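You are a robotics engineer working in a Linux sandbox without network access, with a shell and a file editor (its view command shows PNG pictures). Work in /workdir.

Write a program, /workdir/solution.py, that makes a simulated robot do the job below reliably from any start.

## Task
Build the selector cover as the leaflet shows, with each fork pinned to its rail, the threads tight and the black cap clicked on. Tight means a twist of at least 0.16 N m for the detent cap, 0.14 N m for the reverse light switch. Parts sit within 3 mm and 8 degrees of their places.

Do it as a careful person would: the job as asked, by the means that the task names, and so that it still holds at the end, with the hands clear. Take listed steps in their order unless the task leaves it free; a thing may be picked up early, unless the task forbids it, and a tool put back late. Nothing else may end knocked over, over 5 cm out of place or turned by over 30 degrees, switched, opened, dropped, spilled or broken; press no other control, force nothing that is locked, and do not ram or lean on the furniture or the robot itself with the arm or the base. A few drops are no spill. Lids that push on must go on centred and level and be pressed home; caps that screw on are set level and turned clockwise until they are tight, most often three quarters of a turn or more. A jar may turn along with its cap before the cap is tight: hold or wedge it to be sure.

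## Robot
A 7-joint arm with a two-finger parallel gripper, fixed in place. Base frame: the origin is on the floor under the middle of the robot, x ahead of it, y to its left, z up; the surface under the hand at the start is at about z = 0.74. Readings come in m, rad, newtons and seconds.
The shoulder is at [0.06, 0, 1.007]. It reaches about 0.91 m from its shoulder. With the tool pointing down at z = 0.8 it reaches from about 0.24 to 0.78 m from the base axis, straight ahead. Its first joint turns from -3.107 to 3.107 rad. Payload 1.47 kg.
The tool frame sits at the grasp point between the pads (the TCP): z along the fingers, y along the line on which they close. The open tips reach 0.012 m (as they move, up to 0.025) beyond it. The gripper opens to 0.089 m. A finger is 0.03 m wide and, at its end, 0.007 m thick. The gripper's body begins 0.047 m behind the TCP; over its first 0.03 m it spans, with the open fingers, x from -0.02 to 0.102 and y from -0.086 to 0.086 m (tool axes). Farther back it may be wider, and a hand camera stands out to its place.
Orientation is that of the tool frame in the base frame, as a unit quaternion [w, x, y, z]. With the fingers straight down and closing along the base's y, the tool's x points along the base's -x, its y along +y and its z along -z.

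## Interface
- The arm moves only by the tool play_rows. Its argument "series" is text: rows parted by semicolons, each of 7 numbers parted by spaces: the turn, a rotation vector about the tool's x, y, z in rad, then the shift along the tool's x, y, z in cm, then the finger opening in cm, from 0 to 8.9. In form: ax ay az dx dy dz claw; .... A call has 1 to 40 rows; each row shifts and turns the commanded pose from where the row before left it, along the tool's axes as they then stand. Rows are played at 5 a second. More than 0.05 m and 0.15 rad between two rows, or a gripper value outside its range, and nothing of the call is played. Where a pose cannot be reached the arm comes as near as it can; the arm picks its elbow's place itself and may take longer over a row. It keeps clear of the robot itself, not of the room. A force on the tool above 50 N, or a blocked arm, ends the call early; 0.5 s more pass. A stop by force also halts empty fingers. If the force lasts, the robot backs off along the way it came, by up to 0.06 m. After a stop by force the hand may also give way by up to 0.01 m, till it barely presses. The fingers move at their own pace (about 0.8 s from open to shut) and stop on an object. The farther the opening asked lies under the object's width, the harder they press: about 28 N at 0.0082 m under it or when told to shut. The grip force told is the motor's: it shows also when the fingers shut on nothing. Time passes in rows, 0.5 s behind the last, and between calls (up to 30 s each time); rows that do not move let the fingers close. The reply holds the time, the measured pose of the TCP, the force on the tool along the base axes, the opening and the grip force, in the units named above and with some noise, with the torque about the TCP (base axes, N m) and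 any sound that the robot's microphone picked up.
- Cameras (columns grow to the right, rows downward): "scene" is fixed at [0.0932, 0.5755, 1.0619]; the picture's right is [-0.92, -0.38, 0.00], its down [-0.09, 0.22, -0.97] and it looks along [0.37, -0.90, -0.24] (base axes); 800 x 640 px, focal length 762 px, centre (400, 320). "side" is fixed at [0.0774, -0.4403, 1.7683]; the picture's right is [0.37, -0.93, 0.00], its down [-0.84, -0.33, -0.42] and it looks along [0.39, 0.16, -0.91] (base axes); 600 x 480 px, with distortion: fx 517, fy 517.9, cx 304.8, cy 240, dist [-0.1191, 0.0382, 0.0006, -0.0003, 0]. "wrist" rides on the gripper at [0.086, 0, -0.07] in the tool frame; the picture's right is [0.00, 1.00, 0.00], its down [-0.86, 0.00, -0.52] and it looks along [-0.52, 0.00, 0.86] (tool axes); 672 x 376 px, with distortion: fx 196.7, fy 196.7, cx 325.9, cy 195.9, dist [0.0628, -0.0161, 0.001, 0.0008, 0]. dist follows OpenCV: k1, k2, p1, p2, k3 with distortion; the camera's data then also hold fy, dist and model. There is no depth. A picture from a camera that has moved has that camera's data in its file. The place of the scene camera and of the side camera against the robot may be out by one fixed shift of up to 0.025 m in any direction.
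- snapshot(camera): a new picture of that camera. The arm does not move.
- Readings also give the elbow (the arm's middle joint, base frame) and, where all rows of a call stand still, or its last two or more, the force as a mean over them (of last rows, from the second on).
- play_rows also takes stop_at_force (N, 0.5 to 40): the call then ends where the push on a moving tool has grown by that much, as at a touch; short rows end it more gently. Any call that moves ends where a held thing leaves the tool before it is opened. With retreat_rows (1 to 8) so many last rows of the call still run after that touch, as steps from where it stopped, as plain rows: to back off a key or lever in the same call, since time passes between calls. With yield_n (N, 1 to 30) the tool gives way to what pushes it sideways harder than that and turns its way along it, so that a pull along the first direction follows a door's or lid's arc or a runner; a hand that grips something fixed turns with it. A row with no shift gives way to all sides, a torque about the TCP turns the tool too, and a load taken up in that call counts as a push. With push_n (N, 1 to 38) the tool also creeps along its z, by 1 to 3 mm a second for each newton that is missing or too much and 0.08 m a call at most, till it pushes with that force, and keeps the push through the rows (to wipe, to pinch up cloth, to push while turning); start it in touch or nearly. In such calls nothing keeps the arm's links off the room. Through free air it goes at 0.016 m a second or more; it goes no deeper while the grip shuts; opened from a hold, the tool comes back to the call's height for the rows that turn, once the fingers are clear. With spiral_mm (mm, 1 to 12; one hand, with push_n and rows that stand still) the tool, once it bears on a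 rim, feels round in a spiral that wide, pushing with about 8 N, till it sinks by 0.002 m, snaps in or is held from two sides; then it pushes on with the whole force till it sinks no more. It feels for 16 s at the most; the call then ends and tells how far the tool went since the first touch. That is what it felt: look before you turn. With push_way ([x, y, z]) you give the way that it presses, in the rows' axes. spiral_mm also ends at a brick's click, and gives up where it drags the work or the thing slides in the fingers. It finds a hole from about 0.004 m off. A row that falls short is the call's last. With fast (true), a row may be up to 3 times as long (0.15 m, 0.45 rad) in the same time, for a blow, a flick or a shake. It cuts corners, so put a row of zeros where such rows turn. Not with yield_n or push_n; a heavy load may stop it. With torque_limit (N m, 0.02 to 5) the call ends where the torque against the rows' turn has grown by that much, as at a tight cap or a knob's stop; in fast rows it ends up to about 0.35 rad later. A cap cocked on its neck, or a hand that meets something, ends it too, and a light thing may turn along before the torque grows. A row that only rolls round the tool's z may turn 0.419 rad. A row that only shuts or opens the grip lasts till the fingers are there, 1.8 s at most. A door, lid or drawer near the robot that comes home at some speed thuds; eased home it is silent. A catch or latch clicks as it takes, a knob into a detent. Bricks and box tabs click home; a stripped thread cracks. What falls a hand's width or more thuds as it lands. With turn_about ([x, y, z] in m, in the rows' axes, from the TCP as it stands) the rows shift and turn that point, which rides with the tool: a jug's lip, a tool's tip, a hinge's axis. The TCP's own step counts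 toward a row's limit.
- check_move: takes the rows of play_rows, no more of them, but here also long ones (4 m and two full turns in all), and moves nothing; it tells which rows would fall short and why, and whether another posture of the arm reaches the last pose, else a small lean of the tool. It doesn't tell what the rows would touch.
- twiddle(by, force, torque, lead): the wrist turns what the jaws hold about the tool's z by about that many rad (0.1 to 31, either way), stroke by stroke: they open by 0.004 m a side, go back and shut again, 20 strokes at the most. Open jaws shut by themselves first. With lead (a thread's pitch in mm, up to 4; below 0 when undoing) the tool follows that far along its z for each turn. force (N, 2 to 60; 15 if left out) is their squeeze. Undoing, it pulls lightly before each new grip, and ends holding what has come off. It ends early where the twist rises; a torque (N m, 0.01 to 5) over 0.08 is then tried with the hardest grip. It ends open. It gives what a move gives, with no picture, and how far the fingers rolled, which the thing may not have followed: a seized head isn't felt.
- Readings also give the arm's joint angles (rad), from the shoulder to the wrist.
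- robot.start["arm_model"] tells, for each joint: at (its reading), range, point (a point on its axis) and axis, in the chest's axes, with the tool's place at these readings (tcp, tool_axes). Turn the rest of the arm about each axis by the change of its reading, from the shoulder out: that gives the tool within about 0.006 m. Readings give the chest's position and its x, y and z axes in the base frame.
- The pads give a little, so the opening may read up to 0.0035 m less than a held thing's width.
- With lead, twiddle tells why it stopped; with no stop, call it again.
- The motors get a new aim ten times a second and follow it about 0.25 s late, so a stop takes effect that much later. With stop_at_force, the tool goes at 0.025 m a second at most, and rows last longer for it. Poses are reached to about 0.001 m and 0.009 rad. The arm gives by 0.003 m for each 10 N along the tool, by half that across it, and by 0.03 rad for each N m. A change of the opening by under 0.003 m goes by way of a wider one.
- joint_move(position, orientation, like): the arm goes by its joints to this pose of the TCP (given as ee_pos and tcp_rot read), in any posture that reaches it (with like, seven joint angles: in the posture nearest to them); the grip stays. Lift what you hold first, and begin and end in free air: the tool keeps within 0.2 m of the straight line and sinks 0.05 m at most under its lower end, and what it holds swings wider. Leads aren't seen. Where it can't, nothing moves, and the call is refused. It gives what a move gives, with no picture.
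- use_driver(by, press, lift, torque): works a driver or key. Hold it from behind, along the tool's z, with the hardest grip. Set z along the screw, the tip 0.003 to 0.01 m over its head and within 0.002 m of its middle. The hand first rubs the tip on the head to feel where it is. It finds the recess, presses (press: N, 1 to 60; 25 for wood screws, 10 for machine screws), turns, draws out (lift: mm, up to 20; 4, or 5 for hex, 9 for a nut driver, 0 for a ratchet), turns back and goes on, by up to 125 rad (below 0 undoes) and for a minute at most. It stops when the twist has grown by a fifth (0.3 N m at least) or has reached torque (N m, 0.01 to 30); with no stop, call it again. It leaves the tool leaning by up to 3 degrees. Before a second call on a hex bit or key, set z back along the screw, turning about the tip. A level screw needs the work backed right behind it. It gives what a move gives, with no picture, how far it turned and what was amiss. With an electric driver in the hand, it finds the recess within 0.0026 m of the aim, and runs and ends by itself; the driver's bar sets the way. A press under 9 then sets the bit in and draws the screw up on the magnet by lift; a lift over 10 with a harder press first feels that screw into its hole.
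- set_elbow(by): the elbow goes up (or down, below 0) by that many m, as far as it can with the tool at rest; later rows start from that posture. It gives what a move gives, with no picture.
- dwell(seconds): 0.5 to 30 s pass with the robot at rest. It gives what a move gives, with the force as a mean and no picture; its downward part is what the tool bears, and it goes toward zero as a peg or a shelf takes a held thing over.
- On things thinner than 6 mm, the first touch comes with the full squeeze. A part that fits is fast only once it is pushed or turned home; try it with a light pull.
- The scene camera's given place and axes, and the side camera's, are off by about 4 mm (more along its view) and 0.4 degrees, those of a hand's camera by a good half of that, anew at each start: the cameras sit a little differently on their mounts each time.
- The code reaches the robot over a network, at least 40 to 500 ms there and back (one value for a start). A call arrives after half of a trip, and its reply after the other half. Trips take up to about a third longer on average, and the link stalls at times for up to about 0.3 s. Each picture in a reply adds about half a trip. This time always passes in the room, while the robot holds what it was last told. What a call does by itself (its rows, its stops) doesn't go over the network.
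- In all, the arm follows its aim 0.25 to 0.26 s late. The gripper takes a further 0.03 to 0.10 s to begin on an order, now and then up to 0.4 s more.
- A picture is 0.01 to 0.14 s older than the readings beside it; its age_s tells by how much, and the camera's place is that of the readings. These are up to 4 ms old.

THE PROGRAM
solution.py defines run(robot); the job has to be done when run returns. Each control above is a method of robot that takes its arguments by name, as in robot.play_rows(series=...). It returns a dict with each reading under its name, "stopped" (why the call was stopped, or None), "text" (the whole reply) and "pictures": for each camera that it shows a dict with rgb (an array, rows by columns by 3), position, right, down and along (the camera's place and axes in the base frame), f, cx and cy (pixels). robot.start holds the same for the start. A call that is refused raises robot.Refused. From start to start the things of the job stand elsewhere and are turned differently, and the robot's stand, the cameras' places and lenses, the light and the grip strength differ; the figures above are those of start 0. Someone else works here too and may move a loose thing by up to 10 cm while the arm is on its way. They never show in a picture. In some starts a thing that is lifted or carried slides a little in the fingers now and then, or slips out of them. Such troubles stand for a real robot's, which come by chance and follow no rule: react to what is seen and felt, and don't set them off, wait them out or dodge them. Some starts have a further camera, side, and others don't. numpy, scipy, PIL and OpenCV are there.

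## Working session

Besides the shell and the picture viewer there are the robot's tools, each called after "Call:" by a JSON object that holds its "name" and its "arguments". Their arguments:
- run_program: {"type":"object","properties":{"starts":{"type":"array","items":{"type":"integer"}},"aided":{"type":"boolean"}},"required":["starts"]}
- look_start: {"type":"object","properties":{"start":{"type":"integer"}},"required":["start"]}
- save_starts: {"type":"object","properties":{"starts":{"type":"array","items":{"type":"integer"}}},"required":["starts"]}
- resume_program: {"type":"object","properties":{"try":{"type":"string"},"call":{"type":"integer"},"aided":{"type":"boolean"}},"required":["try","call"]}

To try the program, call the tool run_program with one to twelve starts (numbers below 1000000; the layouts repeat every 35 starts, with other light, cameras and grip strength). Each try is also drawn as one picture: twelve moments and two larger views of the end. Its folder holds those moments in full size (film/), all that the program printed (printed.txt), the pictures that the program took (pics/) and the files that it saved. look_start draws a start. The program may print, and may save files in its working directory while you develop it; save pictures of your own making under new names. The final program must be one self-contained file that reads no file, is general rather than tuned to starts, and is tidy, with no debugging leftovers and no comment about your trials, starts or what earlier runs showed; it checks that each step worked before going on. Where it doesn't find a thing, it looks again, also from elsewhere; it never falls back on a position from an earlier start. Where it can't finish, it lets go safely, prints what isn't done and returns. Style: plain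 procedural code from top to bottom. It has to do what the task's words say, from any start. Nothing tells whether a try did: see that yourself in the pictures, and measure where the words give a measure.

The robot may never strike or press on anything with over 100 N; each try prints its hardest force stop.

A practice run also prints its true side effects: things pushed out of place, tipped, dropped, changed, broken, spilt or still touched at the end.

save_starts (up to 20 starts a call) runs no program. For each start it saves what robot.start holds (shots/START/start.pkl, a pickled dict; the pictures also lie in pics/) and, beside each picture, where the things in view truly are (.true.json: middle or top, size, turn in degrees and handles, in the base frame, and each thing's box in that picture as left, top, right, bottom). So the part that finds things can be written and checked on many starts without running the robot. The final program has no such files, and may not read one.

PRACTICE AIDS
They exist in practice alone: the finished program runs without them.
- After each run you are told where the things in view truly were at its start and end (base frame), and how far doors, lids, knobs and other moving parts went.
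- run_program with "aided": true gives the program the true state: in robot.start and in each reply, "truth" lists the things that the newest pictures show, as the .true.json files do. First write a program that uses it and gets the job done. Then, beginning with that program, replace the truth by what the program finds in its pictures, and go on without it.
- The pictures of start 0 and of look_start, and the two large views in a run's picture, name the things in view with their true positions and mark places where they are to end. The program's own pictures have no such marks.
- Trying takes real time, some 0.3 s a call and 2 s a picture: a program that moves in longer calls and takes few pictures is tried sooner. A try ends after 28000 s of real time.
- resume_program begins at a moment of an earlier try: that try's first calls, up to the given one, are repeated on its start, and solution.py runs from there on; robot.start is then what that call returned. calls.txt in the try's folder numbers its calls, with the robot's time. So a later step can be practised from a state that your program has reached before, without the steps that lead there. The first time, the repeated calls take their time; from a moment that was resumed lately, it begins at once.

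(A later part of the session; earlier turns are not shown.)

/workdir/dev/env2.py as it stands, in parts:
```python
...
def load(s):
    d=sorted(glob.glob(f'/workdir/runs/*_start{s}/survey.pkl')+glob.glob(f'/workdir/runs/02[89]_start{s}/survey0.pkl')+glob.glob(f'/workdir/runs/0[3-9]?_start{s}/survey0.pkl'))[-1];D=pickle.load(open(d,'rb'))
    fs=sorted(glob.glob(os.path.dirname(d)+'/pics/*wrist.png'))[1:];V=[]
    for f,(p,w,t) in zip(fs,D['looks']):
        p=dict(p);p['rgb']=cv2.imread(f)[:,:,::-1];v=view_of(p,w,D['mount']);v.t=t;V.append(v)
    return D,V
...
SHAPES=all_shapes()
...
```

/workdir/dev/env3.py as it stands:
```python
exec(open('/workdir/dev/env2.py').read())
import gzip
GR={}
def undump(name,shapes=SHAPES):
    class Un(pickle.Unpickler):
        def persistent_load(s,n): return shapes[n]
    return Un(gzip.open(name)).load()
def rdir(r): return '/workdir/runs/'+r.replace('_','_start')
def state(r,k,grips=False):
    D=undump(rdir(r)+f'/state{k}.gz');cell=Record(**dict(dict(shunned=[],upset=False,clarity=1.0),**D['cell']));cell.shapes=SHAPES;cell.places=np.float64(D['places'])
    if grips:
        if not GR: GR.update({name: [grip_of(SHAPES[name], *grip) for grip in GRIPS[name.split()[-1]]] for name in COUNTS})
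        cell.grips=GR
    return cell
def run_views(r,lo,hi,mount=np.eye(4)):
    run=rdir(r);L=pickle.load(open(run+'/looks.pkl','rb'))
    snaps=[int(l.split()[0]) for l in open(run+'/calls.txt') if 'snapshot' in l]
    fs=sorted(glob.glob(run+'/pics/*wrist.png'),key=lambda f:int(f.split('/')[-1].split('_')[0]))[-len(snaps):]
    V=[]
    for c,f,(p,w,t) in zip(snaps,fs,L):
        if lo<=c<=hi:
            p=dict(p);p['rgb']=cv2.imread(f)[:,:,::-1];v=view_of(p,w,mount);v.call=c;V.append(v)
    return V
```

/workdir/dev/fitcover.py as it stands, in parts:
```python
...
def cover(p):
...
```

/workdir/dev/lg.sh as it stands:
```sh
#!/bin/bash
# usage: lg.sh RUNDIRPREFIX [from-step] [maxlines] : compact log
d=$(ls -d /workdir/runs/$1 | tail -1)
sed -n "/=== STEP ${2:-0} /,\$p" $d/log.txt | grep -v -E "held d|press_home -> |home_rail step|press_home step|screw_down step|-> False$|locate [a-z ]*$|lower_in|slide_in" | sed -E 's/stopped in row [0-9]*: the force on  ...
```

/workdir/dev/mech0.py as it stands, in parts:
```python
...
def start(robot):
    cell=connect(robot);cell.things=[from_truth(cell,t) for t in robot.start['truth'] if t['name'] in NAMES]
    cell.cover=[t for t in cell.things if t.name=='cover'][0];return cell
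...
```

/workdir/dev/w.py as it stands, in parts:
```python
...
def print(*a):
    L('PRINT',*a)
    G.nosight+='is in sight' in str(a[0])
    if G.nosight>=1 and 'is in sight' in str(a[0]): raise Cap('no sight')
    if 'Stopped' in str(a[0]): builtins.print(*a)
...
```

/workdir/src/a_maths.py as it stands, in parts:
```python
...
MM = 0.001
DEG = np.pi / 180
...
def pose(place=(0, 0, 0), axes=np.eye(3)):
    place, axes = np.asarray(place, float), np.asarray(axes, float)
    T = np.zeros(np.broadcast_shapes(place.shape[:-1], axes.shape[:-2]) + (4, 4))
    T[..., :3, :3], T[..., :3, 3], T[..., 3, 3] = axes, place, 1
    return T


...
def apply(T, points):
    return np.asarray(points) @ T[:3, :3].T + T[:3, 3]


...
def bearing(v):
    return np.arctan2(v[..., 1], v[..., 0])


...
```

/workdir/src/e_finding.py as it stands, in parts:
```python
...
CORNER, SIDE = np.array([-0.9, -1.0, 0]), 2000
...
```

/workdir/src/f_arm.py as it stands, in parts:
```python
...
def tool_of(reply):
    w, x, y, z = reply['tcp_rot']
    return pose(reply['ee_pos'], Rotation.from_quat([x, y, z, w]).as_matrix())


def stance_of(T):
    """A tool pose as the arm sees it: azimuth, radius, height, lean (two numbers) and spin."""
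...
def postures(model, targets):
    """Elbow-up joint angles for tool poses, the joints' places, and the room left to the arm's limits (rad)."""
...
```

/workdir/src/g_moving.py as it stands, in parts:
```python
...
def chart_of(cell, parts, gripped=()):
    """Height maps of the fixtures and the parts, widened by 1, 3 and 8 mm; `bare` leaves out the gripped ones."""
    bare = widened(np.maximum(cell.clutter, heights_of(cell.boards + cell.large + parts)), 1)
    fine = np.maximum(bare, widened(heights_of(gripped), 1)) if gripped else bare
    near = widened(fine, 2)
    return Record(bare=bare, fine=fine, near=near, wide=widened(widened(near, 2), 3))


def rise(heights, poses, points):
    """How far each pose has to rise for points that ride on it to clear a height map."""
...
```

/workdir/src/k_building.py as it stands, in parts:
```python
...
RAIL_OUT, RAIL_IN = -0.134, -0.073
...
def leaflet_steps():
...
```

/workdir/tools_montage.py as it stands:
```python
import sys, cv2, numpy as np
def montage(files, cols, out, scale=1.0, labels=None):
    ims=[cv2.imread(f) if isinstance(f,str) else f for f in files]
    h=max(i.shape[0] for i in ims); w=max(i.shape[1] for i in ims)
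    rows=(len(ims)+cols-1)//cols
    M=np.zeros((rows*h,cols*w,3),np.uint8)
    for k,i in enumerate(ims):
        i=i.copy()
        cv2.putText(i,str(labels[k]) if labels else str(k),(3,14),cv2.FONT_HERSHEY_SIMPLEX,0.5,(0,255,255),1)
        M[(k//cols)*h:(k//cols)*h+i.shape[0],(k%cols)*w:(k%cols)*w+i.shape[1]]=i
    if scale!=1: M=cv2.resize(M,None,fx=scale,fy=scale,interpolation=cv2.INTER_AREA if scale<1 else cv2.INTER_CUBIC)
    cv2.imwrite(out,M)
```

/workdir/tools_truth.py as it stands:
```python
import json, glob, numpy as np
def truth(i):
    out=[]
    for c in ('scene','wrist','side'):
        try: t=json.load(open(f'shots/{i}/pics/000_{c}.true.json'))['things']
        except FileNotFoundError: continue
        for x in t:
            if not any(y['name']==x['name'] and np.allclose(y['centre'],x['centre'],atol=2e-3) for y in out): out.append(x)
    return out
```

```bash
cd /workdir && python - <<'E'
import pickle,glob,numpy as np
exec(open('dev/env.py').read())
for s in [69,34]+list(range(0,34)):
    d=pickle.load(open(f'shots/{s}/start.pkl','rb'))
    T=tool_of(d);j=np.array(d['joint angles']);u=postures(d['arm_model'],T[None])
    if s in (69,34) or abs(j[6])>2.6 or abs(j-u[0][0]).max()>0.5: print(s,j,u[0][0].round(2),u[2].round(2),stance_of(T).round(2))
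E
```

```text
69 [ 1.18  -0.983 -0.812  2.192 -0.656  1.714 -2.601] [-0.16 -0.52  0.    2.25 -0.    1.41  2.98] [-0.03] [-0.16  0.33  1.06  0.   -0.   -2.98]
34 [-0.897  0.033 -0.012  1.824  0.     1.283  2.232] [-0.91  0.03  0.    1.82  0.    1.28  2.23] [0.72] [-0.91  0.49  1.03  0.   -0.   -2.23]
1 [ 1.55  -0.789 -1.126  2.166 -0.703  1.428 -2.447] [ 0.1  -0.24  0.    2.22  0.    1.16 -3.04] [-0.09] [ 0.1   0.4   0.99  0.   -0.    3.04]
2 [ 1.552 -0.785 -1.079  2.087 -0.674  1.511 -2.464] [ 0.09 -0.25 -0.    2.14  0.    1.26 -3.05] [-0.1] [ 0.09  0.4   1.03  0.   -0.    3.05]
3 [-1.604 -0.883  0.794  2.126  0.59   1.698  2.197] [-0.31 -0.49 -0.    2.17 -0.    1.46  2.83] [0.13] [-0.31  0.33  1.08  0.   -0.   -2.83]
4 [ 1.595 -0.59  -1.079  1.99  -0.515  1.473 -2.491] [ 0.21 -0.21  0.    2.02 -0.    1.33 -2.94] [0.02] [ 0.21  0.42  1.05  0.   -0.    2.94]
5 [ 1.546 -0.684 -1.059  2.098 -0.588  1.447 -2.457] [ 0.17 -0.25  0.    2.14  0.    1.26 -2.97] [-0.02] [ 0.17  0.4   1.03  0.   -0.    2.97]
6 [-0.749 -0.293  0.354  2.112  0.105  1.307  2.705] [-0.34 -0.27  0.    2.11 -0.    1.3   2.8 ] [0.15] [-0.34  0.4   1.04  0.   -0.   -2.8 ]
7 [ 1.061 -0.265 -0.461  1.984 -0.119  1.396 -2.506] [ 0.53 -0.23 -0.    1.99 -0.    1.39 -2.61] [0.34] [ 0.53  0.41  1.07  0.   -0.    2.61]
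11 [-1.639 -0.808  1.056  2.026  0.681  1.587  2.398] [-0.14 -0.26 -0.    2.08 -0.    1.32  3.  ] [-0.05] [-0.14  0.4   1.05  0.   -0.   -3.  ]
13 [-1.738 -0.829  1.124  2.138  0.731  1.477  2.271] [-0.25 -0.24 -0.    2.19 -0.    1.18  2.89] [0.06] [-0.25  0.4   1.    0.   -0.   -2.89]
14 [ 1.206 -0.627 -0.599  2.142 -0.337  1.541 -2.431] [ 0.35 -0.48  0.    2.16  0.    1.47 -2.79] [0.17] [ 0.35  0.33  1.09  0.   -0.    2.79]
16 [ 1.569 -0.766 -1.133  2.178 -0.691  1.4   -2.428] [ 0.13 -0.23  0.    2.23  0.    1.15 -3.01] [-0.06] [ 0.13  0.4   0.99  0.   -0.    3.01]
23 [-1.831 -0.75   1.093  2.087  0.653  1.482  2.196] [-0.38 -0.24 -0.    2.13 -0.    1.25  2.76] [0.19] [-0.38  0.41  1.02  0.   -0.   -2.76]
24 [-1.442 -0.789  0.757  2.192  0.511  1.58   2.293] [-0.32 -0.5  -0.    2.23  0.    1.41  2.82] [0.13] [-0.32  0.33  1.06  0.   -0.   -2.82]
25 [ 1.55  -0.796 -1.117  2.152 -0.703  1.449 -2.449] [ 0.09 -0.24  0.    2.2  -0.    1.18 -3.05] [-0.09] [ 0.09  0.4   1.    0.   -0.    3.05]
28 [ 1.566 -0.791 -1.108  2.138 -0.695  1.459 -2.436] [ 0.11 -0.25  0.    2.19  0.    1.2  -3.03] [-0.08] [ 0.11  0.4   1.    0.   -0.    3.03]
29 [ 1.63  -0.742 -1.087  2.112 -0.646  1.459 -2.379] [ 0.2  -0.25  0.    2.16 -0.    1.23 -2.94] [0.02] [ 0.2   0.4   1.02  0.   -0.    2.94]
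31 [ 1.58  -0.672 -0.983  2.133 -0.55   1.445 -2.351] [ 0.3  -0.3  -0.    2.17 -0.    1.28 -2.84] [0.11] [ 0.3   0.39  1.03  0.   -0.    2.84]
```

```bash
cd /workdir && bash dev/lg.sh 031_start64 2 60 | grep -v NOROUTE; echo; bash dev/lg.sh 031_start95 2 30
```

```text
169 255 38 === STEP 2 rail
169 255 38 clear_corridor [459 327 780.] tilt 0
181 270 40 locate -> <rail [693 -7 763.] tilt 180 m0.59>
181 270 41 next_move -> <plan c0.6 lift 0.0 hold [-23 -0 21.57] r[-0.36 -0.36 -90 ]>
181 270 41 pick_up
188 283 42 shut_on -> w 11.2 f 22 F [-1.1, 0.8, 3.4]
201 311 42 feel -> False tool [-34.15 -82.98 66.2 ] F [1.12 -0.31 -2.9 ]
207 318 42 inspect -> [0.26 -44.29 -0.78] r[1.13 -0.46 0.1 ]
207 318 42 poke <rail [429 295 779.] tilt 1 m0.59> [411.62 276.96 774.73] [690.55 723.29 -0 ] 0.0443 7
213 328 43 STOP force F [-0.3, -0.6, 0.3] left 44.3
213 328 43 feel -> True tool [-34.08 -139.69 57.6 ] F [0.2 -0.64 0.3 ]
214 334 43 F [-0.7, -1.0, -0.4]
214 334 43 SPIRAL [-36.32 -101.87 59.1 ] ['the tool went since the first touch: [0.0246, 0.0291, 0.002]'] stopped in row 3: it sank and bear
216 337 43 poke -> 0.0001
222 344 43 inspect -> [-0.29 -0.2 0.13] r[0.39 0.84 -0.41]
222 344 43 home_rail -> True
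222 344 43 === STEP 3 rail
222 344 43 clear_corridor [508 280 780.] tilt 0
236 360 44 locate -> <rail [76 523 751.] tilt 89 m0.63>
236 360 45 next_move -> <plan c0.1 lift 0.0 hold [-23 -0 18.07] r[-70.11 -70.11 -68.75]>
236 360 45 pick_up
243 373 45 shut_on -> w 11.6 f 20 F [0.7, 0.0, 1.4]
254 400 46 feel -> False tool [33.17 -84.29 59.8 ] F [2.38 -1.19 -2.7 ]
260 407 46 inspect -> [-0.6 -44.96 -1 ] r[1.27 90.28 0.51]
274 427 47 inspect -> [-0.28 -44.58 -0.62] r[0.83 -45.79 -0.8 ]
295 455 48 cover moved [0.08 0.55 0 ] r[-0 0 0.05]
295 455 48 inspect -> [-0.55 -44.58 -0.94] r[0.58 0.5 -0.2 ]
295 455 48 poke <rail [477 249 779.] tilt 1 m0.63> [460.19 231.04 774.81] [690.02 723.79 -0 ] 0.0446 7
300 460 48 PRINT rail: there is no clear way for the arm
300 460 48 recover
314 471 49 inspect -> [-0.64 -44.54 -1.04] r[0.48 0.31 -0.26]
314 471 49 poke <rail [477 249 779.] tilt 1 m0.63> [460.16 231.15 774.75] [689.8 724 -0 ] 0.0445 7
319 476 49 PRINT rail: there is no clear way for the arm
319 476 49 recover
333 487 50 inspect -> [-0.76 -44.51 -1.17] r[0.42 -0.13 -0.37]
333 487 50 poke <rail [477 249 779.] tilt 0 m0.63> [460.14 231.21 774.64] [689.17 724.6 -0 ] 0.0445 7
338 492 50 PRINT rail: there is no clear way for the arm
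338 492 50 recover
352 504 51 inspect -> [-0.81 -44.42 -1.37] r[0.34 -0.86 -0.55]
352 504 51 poke <rail [477 249 779.] tilt 1 m0.63> [460.09 231.37 774.48] [689.14 724.63 -0 ] 0.0444 7
357 509 51 PRINT rail: there is no clear way for the arm
357 509 51 recover
371 520 52 inspect -> [-0.84 -44.36 -1.65] r[0.26 -1.16 -0.55]
371 520 52 poke <rail [477 249 778.] tilt 1 m0.63> [460.1 231.46 774.24] [689.05 724.71 -0 ] 0.0444 7
376 525 52 PRINT rail: there is no clear way for the arm

148 262 38 === STEP 2 rail
148 262 38 clear_corridor [572 416 780.] tilt 0
160 280 39 locate -> <rail [808 -81 751.] tilt 90 m0.65>
160 280 40 next_move -> <plan c2.5 lift 0.0 hold [-23 0 20.07] r[-58.1 -58.1 -75.73]>
160 280 40 pick_up
167 296 41 shut_on -> w 12.1 f 21 F [0.1, -0.7, 0.1]
182 330 41 feel -> False tool [-33.17 -84.05 60.5 ] F [-2.82 -1.3 -3.1 ]
188 338 41 inspect -> [0.71 -45.27 -0.42] r[0.5 -73.75 0.02]
188 338 42 PRINT rail: there is no room to turn the rail
188 338 42 recover
194 345 42 inspect -> [0.56 -45.74 -0.86] r[0.53 -72.63 -0.04]
194 345 42 PRINT rail: there is no room to turn the rail
194 345 42 recover
200 354 43 inspect -> [0.55 -45.61 -0.63] r[0.45 -74.55 0.07]
200 354 43 PRINT rail: there is no room to turn the rail
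200 354 43 recover
206 360 43 inspect -> [0.68 -45.55 -0.33] r[0.47 -74.61 -0.01]
206 360 44 PRINT rail: there is no room to turn the rail
206 360 44 recover
212 367 44 inspect -> [0.47 -45.68 -0.58] r[0.59 -74.59 -0.04]
212 367 44 PRINT rail: there is no room to turn the rail
212 367 44 recover
218 374 44 inspect -> [0.42 -45.54 -0.72] r[0.51 -74.7 -0.01]
218 374 45 PRINT rail: there is no room to turn the rail
218 374 45 recover
224 381 45 inspect -> [0.38 -45.44 -0.69] r[0.52 -74.81 0.07]
224 381 45 PRINT rail: there is no room to turn the rail
224 381 45 recover
230 388 45 inspect -> [0.52 -45.59 -0.49] r[0.56 -74.64 -0.02]
230 388 46 PRINT rail: there is no room to turn the rail
```

```bash
cd /workdir && bash dev/lg.sh 031_start68 0 150 | grep -v -E "NOROUTE|next_move|locate"
```

```text
96 130 34 === STEP 0 big fork
102 154 37 pick_up
108 170 38 shut_on -> w 23.9 f 28 F [0.9, 0.6, -1.1]
110 172 38 HEARD ['stopped in row 22: the held thing left the tool; the commanded pose is now the measured one']
110 177 38 PRINT big fork: the big fork slipped out of the fingers
110 177 38 recover
136 213 46 pick_up
143 227 46 shut_on -> w 24.2 f 27 F [0.3, 0.9, 2.8]
144 229 47 set_down <plan c8.3 lift 0.0 hold [-14.12 0 30.26] r[90.73 90.73 52.38]>
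154 244 47 STOP force F [-0.6, 0.3, 0.0] left 3.4
154 244 47 feel -> True tool [380.34 369.06 27.6 ] F [0.57 0.36 0 ]
158 249 47 REFUSED joint_move it found no way there; nothing moved
167 259 48 pick_up
173 274 48 shut_on -> w 24.1 f 22 F [-0.5, -0.4, -0.1]
175 276 48 HEARD ['stopped in row 25: the held thing left the tool; the commanded pose is now the measured one']
175 282 48 PRINT big fork: the big fork slipped out of the fingers
175 282 48 recover
195 306 54 pick_up
202 320 54 shut_on -> w 23.8 f 24 F [0.1, 0.2, 0.1]
203 322 54 set_down <plan c13.0 lift 0.0 hold [-7.17 0 33.14] r[119.27 -119.27 -15.7 ]>
213 336 55 STOP force F [-0.2, 1.6, -0.4] left 3.9
213 336 55 feel -> True tool [-73.21 167.56 29.5 ] F [1.47 -0.66 -0.4 ]
224 349 61 pick_up
229 365 61 shut_on -> w 24.0 f 28 F [0.0, -0.9, -0.5]
240 380 61 STOP force F [-0.4, 0.4, -1.2] left 6.2
240 380 61 feel -> True tool [-32.54 -24.63 63.9 ] F [0.55 0.13 -1.2 ]
248 391 61 wiggle -> True n8 [[-33.6, -26.1, 60.1, 0.4, -0.6, 1.3]]
249 392 61 STOP force F [-0.5, 0.1, -0.3] left 2.1
249 392 61 feel -> True tool [-34.02 -25.71 60.1 ] F [0.35 0.37 -0.3 ]
257 403 62 inspect -> [-0.13 0.55 0.43] r[0.39 0.25 0.04]
257 403 62 === STEP 1 small fork
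263 410 63 pick_up
268 423 63 shut_on -> w 23.8 f 24 F [0.3, -0.5, -0.5]
282 441 63 STOP force F [0.4, -0.1, -0.5] left 4.5
282 441 63 feel -> True tool [33.79 -26.13 63.1 ] F [-0.29 -0.29 -0.5 ]
297 462 63 wiggle -> False n15 [[31.2, -26.1, 63.2, 1.5, -2.3, 2.3]]
310 476 64 STOP force F [0.5, 0.7, 0.4] left 5.7
310 476 64 feel -> True tool [34.74 -27.05 63.3 ] F [0.34 -0.79 0.4 ]
317 486 64 wiggle -> True n7 [[34.3, -26.9, 60.4, 0.0, 1.4, 0.6]]
318 487 64 STOP force F [-0.3, -1.4, -0.3] left 2.4
318 487 64 feel -> True tool [34.12 -26.91 59.9 ] F [-1.04 0.99 -0.3 ]
326 496 64 inspect -> [-0.32 -0.1 -0.05] r[0.16 0.57 0.47]
326 496 64 === STEP 2 rail
326 496 64 clear_corridor [605 348 780.] tilt 0
340 515 66 pick_up
346 525 66 shut_on -> w 11.9 f 22 F [0.5, -0.3, -0.3]
353 538 67 STOP force F [-0.3, -0.3, -2.7] left 47.9
353 538 67 PRINT rail: the hand met something on its way down
353 538 67 recover
354 540 67 put_aside
354 540 67 set_down <plan c0.6 lift 2.1 hold [45.45 0.11 31.85] r[-12.22 -11.98 89.51]>
366 557 67 STOP force F [-0.8, -0.5, 0.3] left 2.9
366 557 67 feel -> True tool [-85.14 159.79 28.3 ] F [-0.01 0.94 0.3 ]
368 560 68 clear_corridor [605 348 780.] tilt 0
385 583 69 pick_up
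391 595 69 shut_on -> w 11.3 f 20 F [0.6, 0.7, 0.0]
407 616 70 STOP force F [-0.6, -0.6, -1.3] left 42.7
407 616 70 PRINT rail: the hand met something on its way down
407 616 70 recover
408 618 70 put_aside
408 618 70 set_down <plan c1.4 lift 0.0 hold [3.28 -0.06 34.33] r[-34.9 -35.3 84.96]>
419 632 70 STOP force F [-0.6, -0.7, 0.9] left 3.4
419 632 70 feel -> True tool [50.2 167.26 30.1 ] F [-0.28 0.88 0.9 ]
421 635 70 clear_corridor [605 348 780.] tilt 0
435 654 72 pick_up
438 663 72 STOP force F [-0.8, 0.1, 2.0] left 1.0
439 664 72 shut_on -> w 11.5 f 22 F [0.0, 0.7, 1.3]
448 678 73 STOP force F [-0.1, 0.0, -2.7] left 37.7
448 678 73 PRINT rail: the hand met something on its way down
448 678 73 recover
449 679 73 put_aside
449 679 73 set_down <plan c0.9 lift 0.0 hold [35.73 0.14 46.11] r[-23.39 -23.87 87.9 ]>
459 694 73 STOP force F [0.0, -1.0, -0.5] left 3.1
459 694 73 feel -> True tool [44.71 193.75 29.4 ] F [-0.85 0.52 -0.5 ]
461 697 73 clear_corridor [605 348 780.] tilt 0
477 716 76 pick_up
480 725 76 STOP force F [-0.3, 0.3, -0.3] left 1.5
481 726 76 shut_on -> w 12.0 f 22 F [0.8, -0.5, -0.4]
490 739 76 STOP force F [0.0, -0.8, -2.2] left 32.4
490 739 76 PRINT rail: the hand met something on its way down
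490 739 76 recover
491 741 76 put_aside
491 741 77 set_down <plan c0.2 lift 0.0 hold [33.15 0.01 30.17] r[-11.54 -12.03 89.48]>
502 755 77 STOP force F [-0.2, 0.4, -1.5] left 3.8
502 755 77 feel -> True tool [47.28 179.72 28.9 ] F [0.45 -0.04 -1.5 ]
504 758 77 clear_corridor [605 348 780.] tilt 0
518 776 79 pick_up
523 787 79 shut_on -> w 11.4 f 23 F [1.1, -0.3, 1.1]
525 788 80 HEARD ['stopped in row 1: the held thing left the tool; the commanded pose is now the measured one']
525 789 80 PRINT rail: the rail slipped out of the fingers
525 789 80 recover
537 804 83 clear_corridor [605 348 780.] tilt 0
551 825 86 pick_up
556 836 86 shut_on -> w 11.5 f 25 F [0.1, 0.6, 0.2]
563 850 86 STOP force F [0.7, -0.2, -2.2] left 14.8
563 850 86 PRINT rail: the hand met something on its way down
563 850 86 recover
564 852 86 put_aside
564 852 87 set_down <plan c0.1 lift 0.0 hold [45.1 0.1 35.46] r[-10.71 -13.23 89.72]>
576 869 87 STOP force F [0.0, -0.2, -0.2] left 2.5
576 869 87 feel -> True tool [-85.19 160.84 29.9 ] F [-0.17 0.1 -0.2 ]
578 872 87 clear_corridor [605 348 780.] tilt 0
595 893 90 pick_up
602 908 90 shut_on -> w 11.6 f 24 F [0.5, 0.0, -0.6]
619 934 91 STOP force F [2.1, 0.1, -1.2] left 71.8
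619 934 91 feel -> True tool [-34.08 -157.37 62.7 ] F [-1.01 -1.84 -1.2 ]
622 937 91 STOP force F [1.5, 0.4, -1.5] left 71.6
622 937 91 feel -> True tool [-33.48 -157.15 63.5 ] F [-0.44 -1.49 -1.5 ]
625 941 91 STOP force F [0.8, 0.5, -2.0] left 69.5
625 941 91 feel -> True tool [-33.32 -156.31 66.1 ] F [0.01 -0.94 -2 ]
628 945 91 STOP force F [-0.3, -0.2, -0.5] left 71.1
628 945 91 feel -> True tool [-34.29 -157.12 62.6 ] F [-0.01 0.36 -0.5 ]
631 948 91 STOP force F [1.0, -0.7, -1.1] left 69.7
631 948 91 feel -> True tool [-33.4 -156.26 65.6 ] F [-1.12 -0.49 -1.1 ]
634 952 91 STOP force F [0.6, -0.2, -2.1] left 70.3
634 952 91 feel -> True tool [-34.59 -156.47 64.3 ] F [-0.48 -0.41 -2.1 ]
637 956 91 STOP force F [0.3, 0.8, -0.4] left 70.3
637 956 91 feel -> True tool [-31.75 -155.86 66.6 ] F [0.52 -0.67 -0.4 ]
640 959 91 STOP force F [1.6, 1.5, 0.4] left 69.7
640 959 91 feel -> True tool [-34.42 -157.16 62.9 ] F [0.44 -2.15 0.4 ]
643 962 91 STOP force F [0.7, 0.2, -1.0] left 70.6
643 962 91 feel -> True tool [-32.94 -157.6 59.6 ] F [-0.2 -0.7 -1 ]
646 967 91 STOP force F [1.7, 1.1, -0.9] left 65.4
646 967 91 feel -> True tool [-36.11 -152.25 64 ] F [0.05 -2.02 -0.9 ]
```

```bash
cd /workdir && cat dev/p.py; grep -n -E "^(34[6-9]|35[0-4]|61[2-9]) " runs/031_start68/log.txt | cut -c1-250; grep snapshot runs/031_start68/calls.txt | awk '$1>340 && $1<356 || $1>605 && $1<660' | tr '\n' ';'; bash dev/lg.sh 031_start68 2 400 | grep -v -E "NOROUTE|locate" | sed -n '/^646/,$p' | head -50
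```

```text
# p.py run_start:call[z] ... : snapshots (z = zoom on the middle)
import sys,glob,cv2,numpy as np
sys.path.insert(0,'/workdir')
from tools_montage import montage
def pic(r,c):
    run='/workdir/runs/'+r.replace('_','_start')
    snaps=[int(l.split()[0]) for l in open(run+'/calls.txt') if 'snapshot' in l]
    fs=sorted(glob.glob(run+'/pics/*wrist.png'),key=lambda f:int(f.split('/')[-1].split('_')[0]))[-len(snaps):]
    snaps=snaps[-len(fs):]
    k=max(i for i,x in enumerate(snaps) if x<=c);return cv2.imread(fs[k]),snaps[k]
if __name__=='__main__':
    ims=[];lab=[]
    for a in sys.argv[1:]:
        if ':' in a: r,a=a.split(':')
        im,k=pic(r,int(a.rstrip('z')))
        ims.append(cv2.resize(im[120:270,192:460],(538,301),interpolation=cv2.INTER_CUBIC) if a.endswith('z') else cv2.resize(im,(538,301),interpolation=cv2.INTER_AREA));lab.append('%s:%d'%(r,k))
    montage(ims,3,'/workdir/tmp/a.png',labels=lab)
84:346 525 66   shut_on -> w 11.9 f 22 F [0.5, -0.3, -0.3]
85:347 527 66  slide_in step:rail <plan c1.3 lift 0.0 hold [45.23 -0.   31.53] r[-11.89 -11.66  89.42]>
86:351 532 67   held d [-0.  -0.  -0.2] sw -0.5 ev 133 alt -16 (2.5,) TRUE [-0.2  0.8  0. ] tilt 0 vs 179
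87:353 538 67   STOP stopped in row 13: the force on the tool changed by as much  F [-0.3, -0.3, -2.7] left 47.9
88:353 538 67  PRINT rail: the hand met something on its way down
89:353 538 67  recover
90:354 540 67   put_aside
91:354 540 67    set_down <plan c0.6 lift 2.1 hold [45.45  0.11 31.85] r[-12.22 -11.98  89.51]>
179:619 934 91    STOP stopped in row 5: the force on the tool changed by as much a F [2.1, 0.1, -1.2] left 71.8
180:619 934 91   feel -> True tool [ -34.08 -157.37   62.7 ] F [-1.01 -1.84 -1.2 ]
343 520.7 s snapshot;348 530.9 s snapshot;350 532.0 s snapshot;606 916.4 s snapshot;652 975.3 s snapshot;654 976.3 s snapshot;646 967 91 STOP force F [1.7, 1.1, -0.9] left 65.4
646 967 91 feel -> True tool [-36.11 -152.25 64 ] F [0.05 -2.02 -0.9 ]
648 968 91 PRINT rail: the rail does not go through its fork
648 968 91 recover
649 971 91 put_aside
649 971 91 set_down <plan c1.1 lift 0.0 hold [11.44 -0.06 41.65] r[-35.41 -35.45 84.76]>
655 976 91 PRINT rail: the rail has swung between the fingers
655 976 91 recover
656 978 91 put_aside
656 978 92 set_down <plan c0.7 lift 0.0 hold [13.37 -0.31 42.44] r[-26.69 -26.73 86.85]>
673 1004 92 STOP force F [-0.1, 0.3, -0.8] left 0.9
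673 1004 92 feel -> True tool [-99.19 170.95 32.5 ] F [0.31 -0.07 -0.8 ]
675 1006 92 clear_corridor [605 348 780.] tilt 0
691 1027 96 next_move -> <plan c7.8 lift 0.0 hold [33.03 0 47.57] r[-24.14 -22.86 87.53]>
691 1027 96 pick_up
695 1041 96 shut_on -> w 11.8 f 22 F [-0.2, -0.9, -0.2]
708 1070 97 feel -> False tool [-40.44 -75.92 64 ] F [0.89 -0.08 -1.9 ]
714 1078 98 inspect -> [-0.39 -66.49 -0.51] r[0.58 -13.95 -0.18]
727 1094 98 inspect -> [-0.76 -66.03 -0.88] r[0.53 -0.54 -0.46]
727 1094 98 poke <rail [662 382 779.] tilt 1 m0.62> [683.08 394.71 774.89] [-853.04 -521.84 0 ] 0.0660 7
727 1094 98 PRINT rail: there is no room to push the rail
727 1094 98 recover
733 1100 99 inspect -> [-0.75 -65.97 -0.67] r[0.19 -0.74 -0.62]
733 1100 99 poke <rail [662 382 779.] tilt 1 m0.62> [683.25 394.41 775.25] [-853.04 -521.85 0 ] 0.0660 7
733 1100 99 PRINT rail: there is no room to push the rail
733 1100 99 PRINT Stopped: the rail could not be fitted Not done: rail, rail, pin, pin, interlock, plunger, plunger, spring, spring, cap, ca
733 1100 99 recover
736 1103 99 END mem 327.416
```

View /workdir/runs/031_start68/film.png

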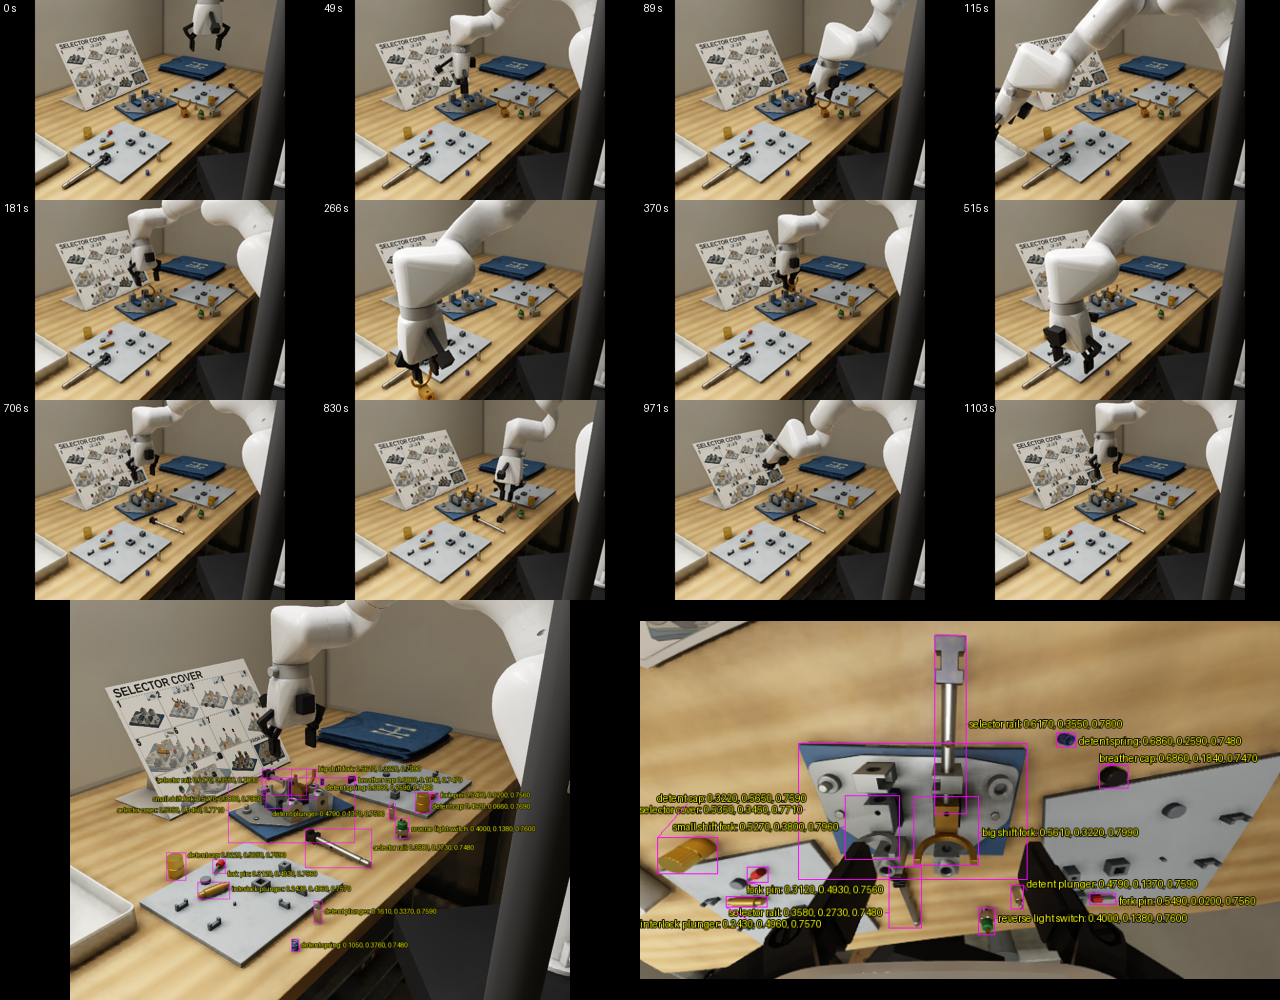

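```bash
cd /workdir && cat > tmp/q.py <<'E'
exec(open('dev/env3.py').read())
np.set_printoptions(precision=3,suppress=True,linewidth=200)
cell=state('031_68',2,True)
for t in cell.large+cell.boards: print(t.name,t.pose[:3,3],bearing(t.pose[:3,0])/DEG)
step=leaflet_steps()[2]
seat=cell.cover.pose@step.seat
rail=SHAPES['rail']
print(rail.corners.min(0),rail.corners.max(0))
T=seat@pose(RAIL_OUT*Y)
chart=chart_of(cell,cell.parts)
print('rise of rail',rise(chart.fine,T[None],rail.skin[:,0]),rise(chart.wide,T[None],rail.skin[:,0]))
img=np.uint8(np.clip(chart.fine.astype(float)*2,0,255));img=cv2.cvtColor(img,cv2.COLOR_GRAY2BGR)
for p in apply(T,rail.skin[:,0]):
    u=((p-CORNER)[:2]/MM).astype(int);img[u[1],u[0]]=(0,0,255)
c=((cell.cover.pose[:3,3]-CORNER)[:2]/MM).astype(int)
cv2.imwrite('tmp/a.png',img[c[1]-350:c[1]+350,c[0]-350:c[0]+450][::-1])
E
python tmp/q.py; sed -n 1,60p src/b_solids.py | grep -n -A8 "def height_at"; grep -n -A8 "def height_at\|def heights_of" src/*.py
```

```text
cover [0.535 0.344 0.74 ] 121.48962767186012
leaflet [0.664 0.453 0.74 ] -45.58542306073295
left board [0.242 0.448 0.74 ] -44.86675113453266
right board [0.632 0.059 0.74 ] -45.00656115433156
[-0.01  -0.025 -0.009] [0.01  0.13  0.009]
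rise of rail [0.056] [0.068]
src/e_finding.py:72:def heights_of(things):
src/e_finding.py-73-    """A map in cells of 1 mm of how high the things stand over the bench (mm)."""
src/e_finding.py-74-    heights = np.zeros((SIDE, SIDE), np.uint16)
src/e_finding.py-75-    pieces = [(apply(thing.pose, piece.corners) - CORNER - TABLE * Z) / MM for thing in things for piece in thing.shape.solids]
src/e_finding.py-76-    for corners in sorted(pieces, key=lambda corners: corners[:, 2].max()):
src/e_finding.py-77-        outline = cv2.convexHull(np.int32(8 * corners[:, :2] - 4))
src/e_finding.py-78-        cv2.fillConvexPoly(heights, outline, max(1, round(corners[:, 2].max())), shift=3)
src/e_finding.py-79-    return heights
src/e_finding.py-80-
--
src/e_finding.py:82:def height_at(heights, points):
src/e_finding.py-83-    """The map's height under the points, in the base frame."""
src/e_finding.py-84-    return TABLE + MM * sample(heights, (points[..., :2] - CORNER[:2]) / MM - 0.5, False)
src/e_finding.py-85-
src/e_finding.py-86-
src/e_finding.py-87-def widened(heights, by):
src/e_finding.py-88-    return cv2.dilate(heights, cv2.getStructuringElement(cv2.MORPH_ELLIPSE, (2 * by + 1, 2 * by + 1)))
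src/e_finding.py-89-
src/e_finding.py-90-
```

View /workdir/tmp/a.png

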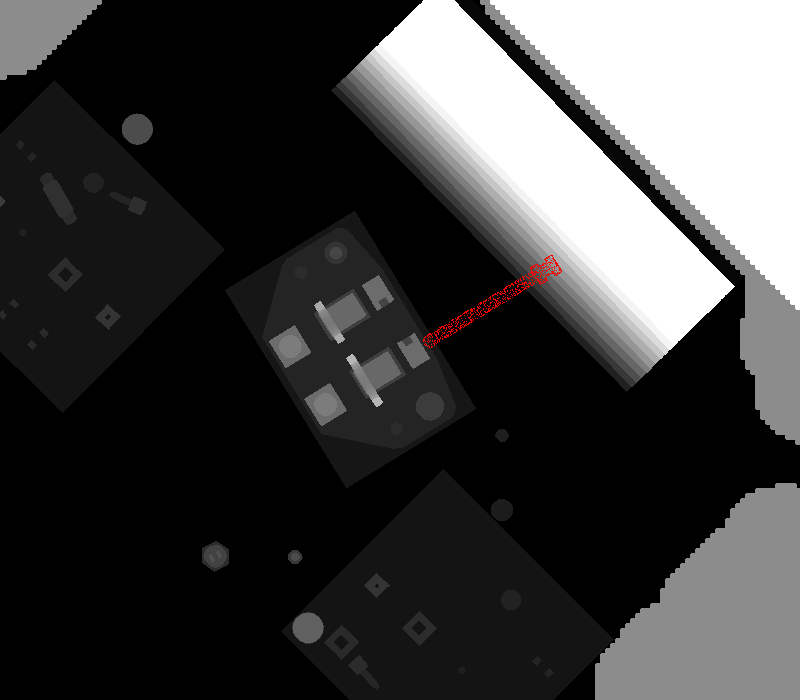

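```bash
cd /workdir && python - <<'E'
import json,glob
for s in (34,69):
    d={}
    for f in glob.glob(f'shots/{s}/pics/*.true.json'):
        t=json.load(open(f));t=t if isinstance(t,list) else t.get('things',t)
        for x in t:
            if x['name'] in('selector cover','selector leaflet','first grey parts board','big shift fork'): d[x['name']]=(x.get('centre'),x.get('yaw'))
    print(s,d)
E
bash dev/lg.sh 031_start45 2 50 | grep -v -E "NOROUTE|locate" | sed -n '/^3[6-9]/,$p' | head -24; echo ...;  bash dev/lg.sh 031_start45 10 50 | head -24
```

```text
34 {'selector cover': ([0.528, -0.18, 0.771], -90.0), 'big shift fork': ([0.343, 0.11, 0.781], 145.0)}
69 {'selector cover': ([0.528, -0.18, 0.771], -90.0), 'big shift fork': ([0.343, 0.11, 0.781], 145.0)}
362 616 63 STOP force F [-0.9, -0.1, 1.4] left 48.6
362 616 63 feel -> True tool [33.86 -130.62 64.9 ] F [-0.57 -0.71 1.4 ]
365 620 63 STOP force F [-1.6, 0.0, 0.1] left 50.8
365 620 63 feel -> True tool [33.3 -133.3 64 ] F [-1.13 -1.13 0.1 ]
...
892 1524 160 === STEP 10 spring
898 1535 160 locate -> <spring [143 594 749.] tilt 11 m0.59>
898 1535 162 next_move -> <plan cinf lift 0.0 hold [-0 -0 28.03] r[135.82 -118.12 -0 ]>
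898 1535 162 dislodge <spring [143 594 749.] tilt 11 m0.59>
898 1535 162 PRINT spring: there is no way to grip the spring
898 1535 162 recover
909 1550 164 locate -> <spring [142 596 752.] tilt 2 m0.60>
909 1550 165 next_move -> <plan cinf lift 0.0 hold [-0 -0 28.03] r[127.41 -127.15 -0 ]>
909 1550 165 dislodge <spring [142 596 752.] tilt 2 m0.60>
909 1550 169 pick_up
913 1564 169 PRINT spring: the fingers did not close on the spring
913 1564 169 recover
921 1574 170 locate -> <spring [144 597 764.] tilt 166 m0.56>
921 1574 171 next_move -> <plan cinf lift 0.0 hold [0 0 28.03] r[80.94 160.78 0 ]>
921 1574 171 dislodge <spring [144 597 764.] tilt 166 m0.56>
921 1574 172 PRINT spring: there is no way to grip the spring
921 1574 172 recover
929 1586 172 locate -> <spring [144 597 764.] tilt 167 m0.60>
929 1586 173 next_move -> <plan cinf lift 0.0 hold [-0 0 28.03] r[64.59 168.01 0 ]>
929 1586 173 dislodge <spring [144 597 764.] tilt 167 m0.60>
929 1586 174 PRINT spring: there is no way to grip the spring
929 1586 174 recover
937 1597 174 locate -> <spring [144 597 763.] tilt 168 m0.58>
937 1597 176 next_move -> <plan cinf lift 0.0 hold [-0 0 28.03] r[58.98 170.06 0 ]>
```

```bash
cd /workdir && bash dev/lg.sh 031_start67 5 24 | grep -v -E "NOROUTE"; echo ...;  bash dev/lg.sh 031_start67 12 60 
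```

```text
337 512 54 === STEP 5 pin
343 519 54 locate -> <pin [292 523 751.] tilt 86 m0.51>
343 519 55 next_move -> <plan cinf lift 0.0 hold [0 0 49.39] r[131.36 123.06 0 ]>
343 519 55 dislodge <pin [292 523 751.] tilt 86 m0.51>
343 519 55 PRINT pin: there is no way to grip the pin
343 519 55 recover
351 528 56 locate -> <pin [292 524 751.] tilt 85 m0.51>
351 528 56 next_move -> <plan cinf lift 0.0 hold [0 0 49.39] r[131.4 123.02 0 ]>
351 528 56 dislodge <pin [292 524 751.] tilt 85 m0.51>
351 528 56 PRINT pin: there is no way to grip the pin
351 528 56 recover
361 538 57 locate -> <pin [292 522 750.] tilt 78 m0.55>
361 538 58 next_move -> <plan cinf lift 0.0 hold [0 0 49.39] r[131.44 122.98 0 ]>
361 538 58 dislodge <pin [292 522 750.] tilt 78 m0.55>
367 554 59 feel -> False tool [-347.56 -145.52 36.2 ] F [1.41 0.14 -0.5 ]
375 563 60 locate -> <pin [233 510 754.] tilt 86 m0.63>
375 563 63 next_move -> <plan c5.2 lift 9.8 hold [-11.72 -0 42.31] r[-103.09 99.11 -42.7 ]>
375 563 63 pick_up
380 577 63 shut_on -> w 12.9 f 21 F [0.0, -0.4, 0.1]
390 595 63 feel -> False tool [36.73 -42.6 76.8 ] F [-0.28 0.57 0.5 ]
401 606 64 inspect -> [0.9 -0.01 0.34] r[1.82 -0.02 -175.23]
401 606 64 === STEP 6 interlock
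407 614 64 locate -> <interlock [495 426 747.] tilt 90 m0.70>
407 614 64 next_move -> <plan cinf lift 0.0 hold [0 0 47.12] r[137.8 115.81 0 ]>
...
787 1207 118 === STEP 12 cap
793 1214 119 locate -> <cap [393 303 739.] tilt 1 m0.62>
793 1214 121 next_move -> <plan c0.2 lift 0.0 hold [-6.99 -0 43.98] r[151.68 80.71 19.97]>
793 1214 121 pick_up
798 1224 121 shut_on -> w 28.8 f 23 F [0.4, -0.4, -1.3]
809 1243 122 STOP force F [1.1, 0.1, 0.0] left 3.6
809 1243 122 feel -> True tool [37.94 45.27 105 ] F [0.71 0.85 -0 ]
824 1264 122 wiggle -> False n15 [[37.2, 46.1, 104.5, -4.0, -1.2, 1.7]]
825 1264 122 HEARD ['stopped in row 2: the held thing left the tool; the commanded pose is now the measured one']
825 1265 122 PRINT cap: the cap slipped out of the fingers
825 1265 122 recover
845 1291 127 survey 0.4000
892 1344 137 survey -> missing ['cap'] leads 74 mem 297
900 1365 139 survey 0.8000
938 1410 147 survey -> missing ['cap'] leads 81 mem 297
956 1444 150 PRINT cap: no cap is in sight
956 1444 150 PRINT CAP no sight
956 1444 150 END mem 297.9
```

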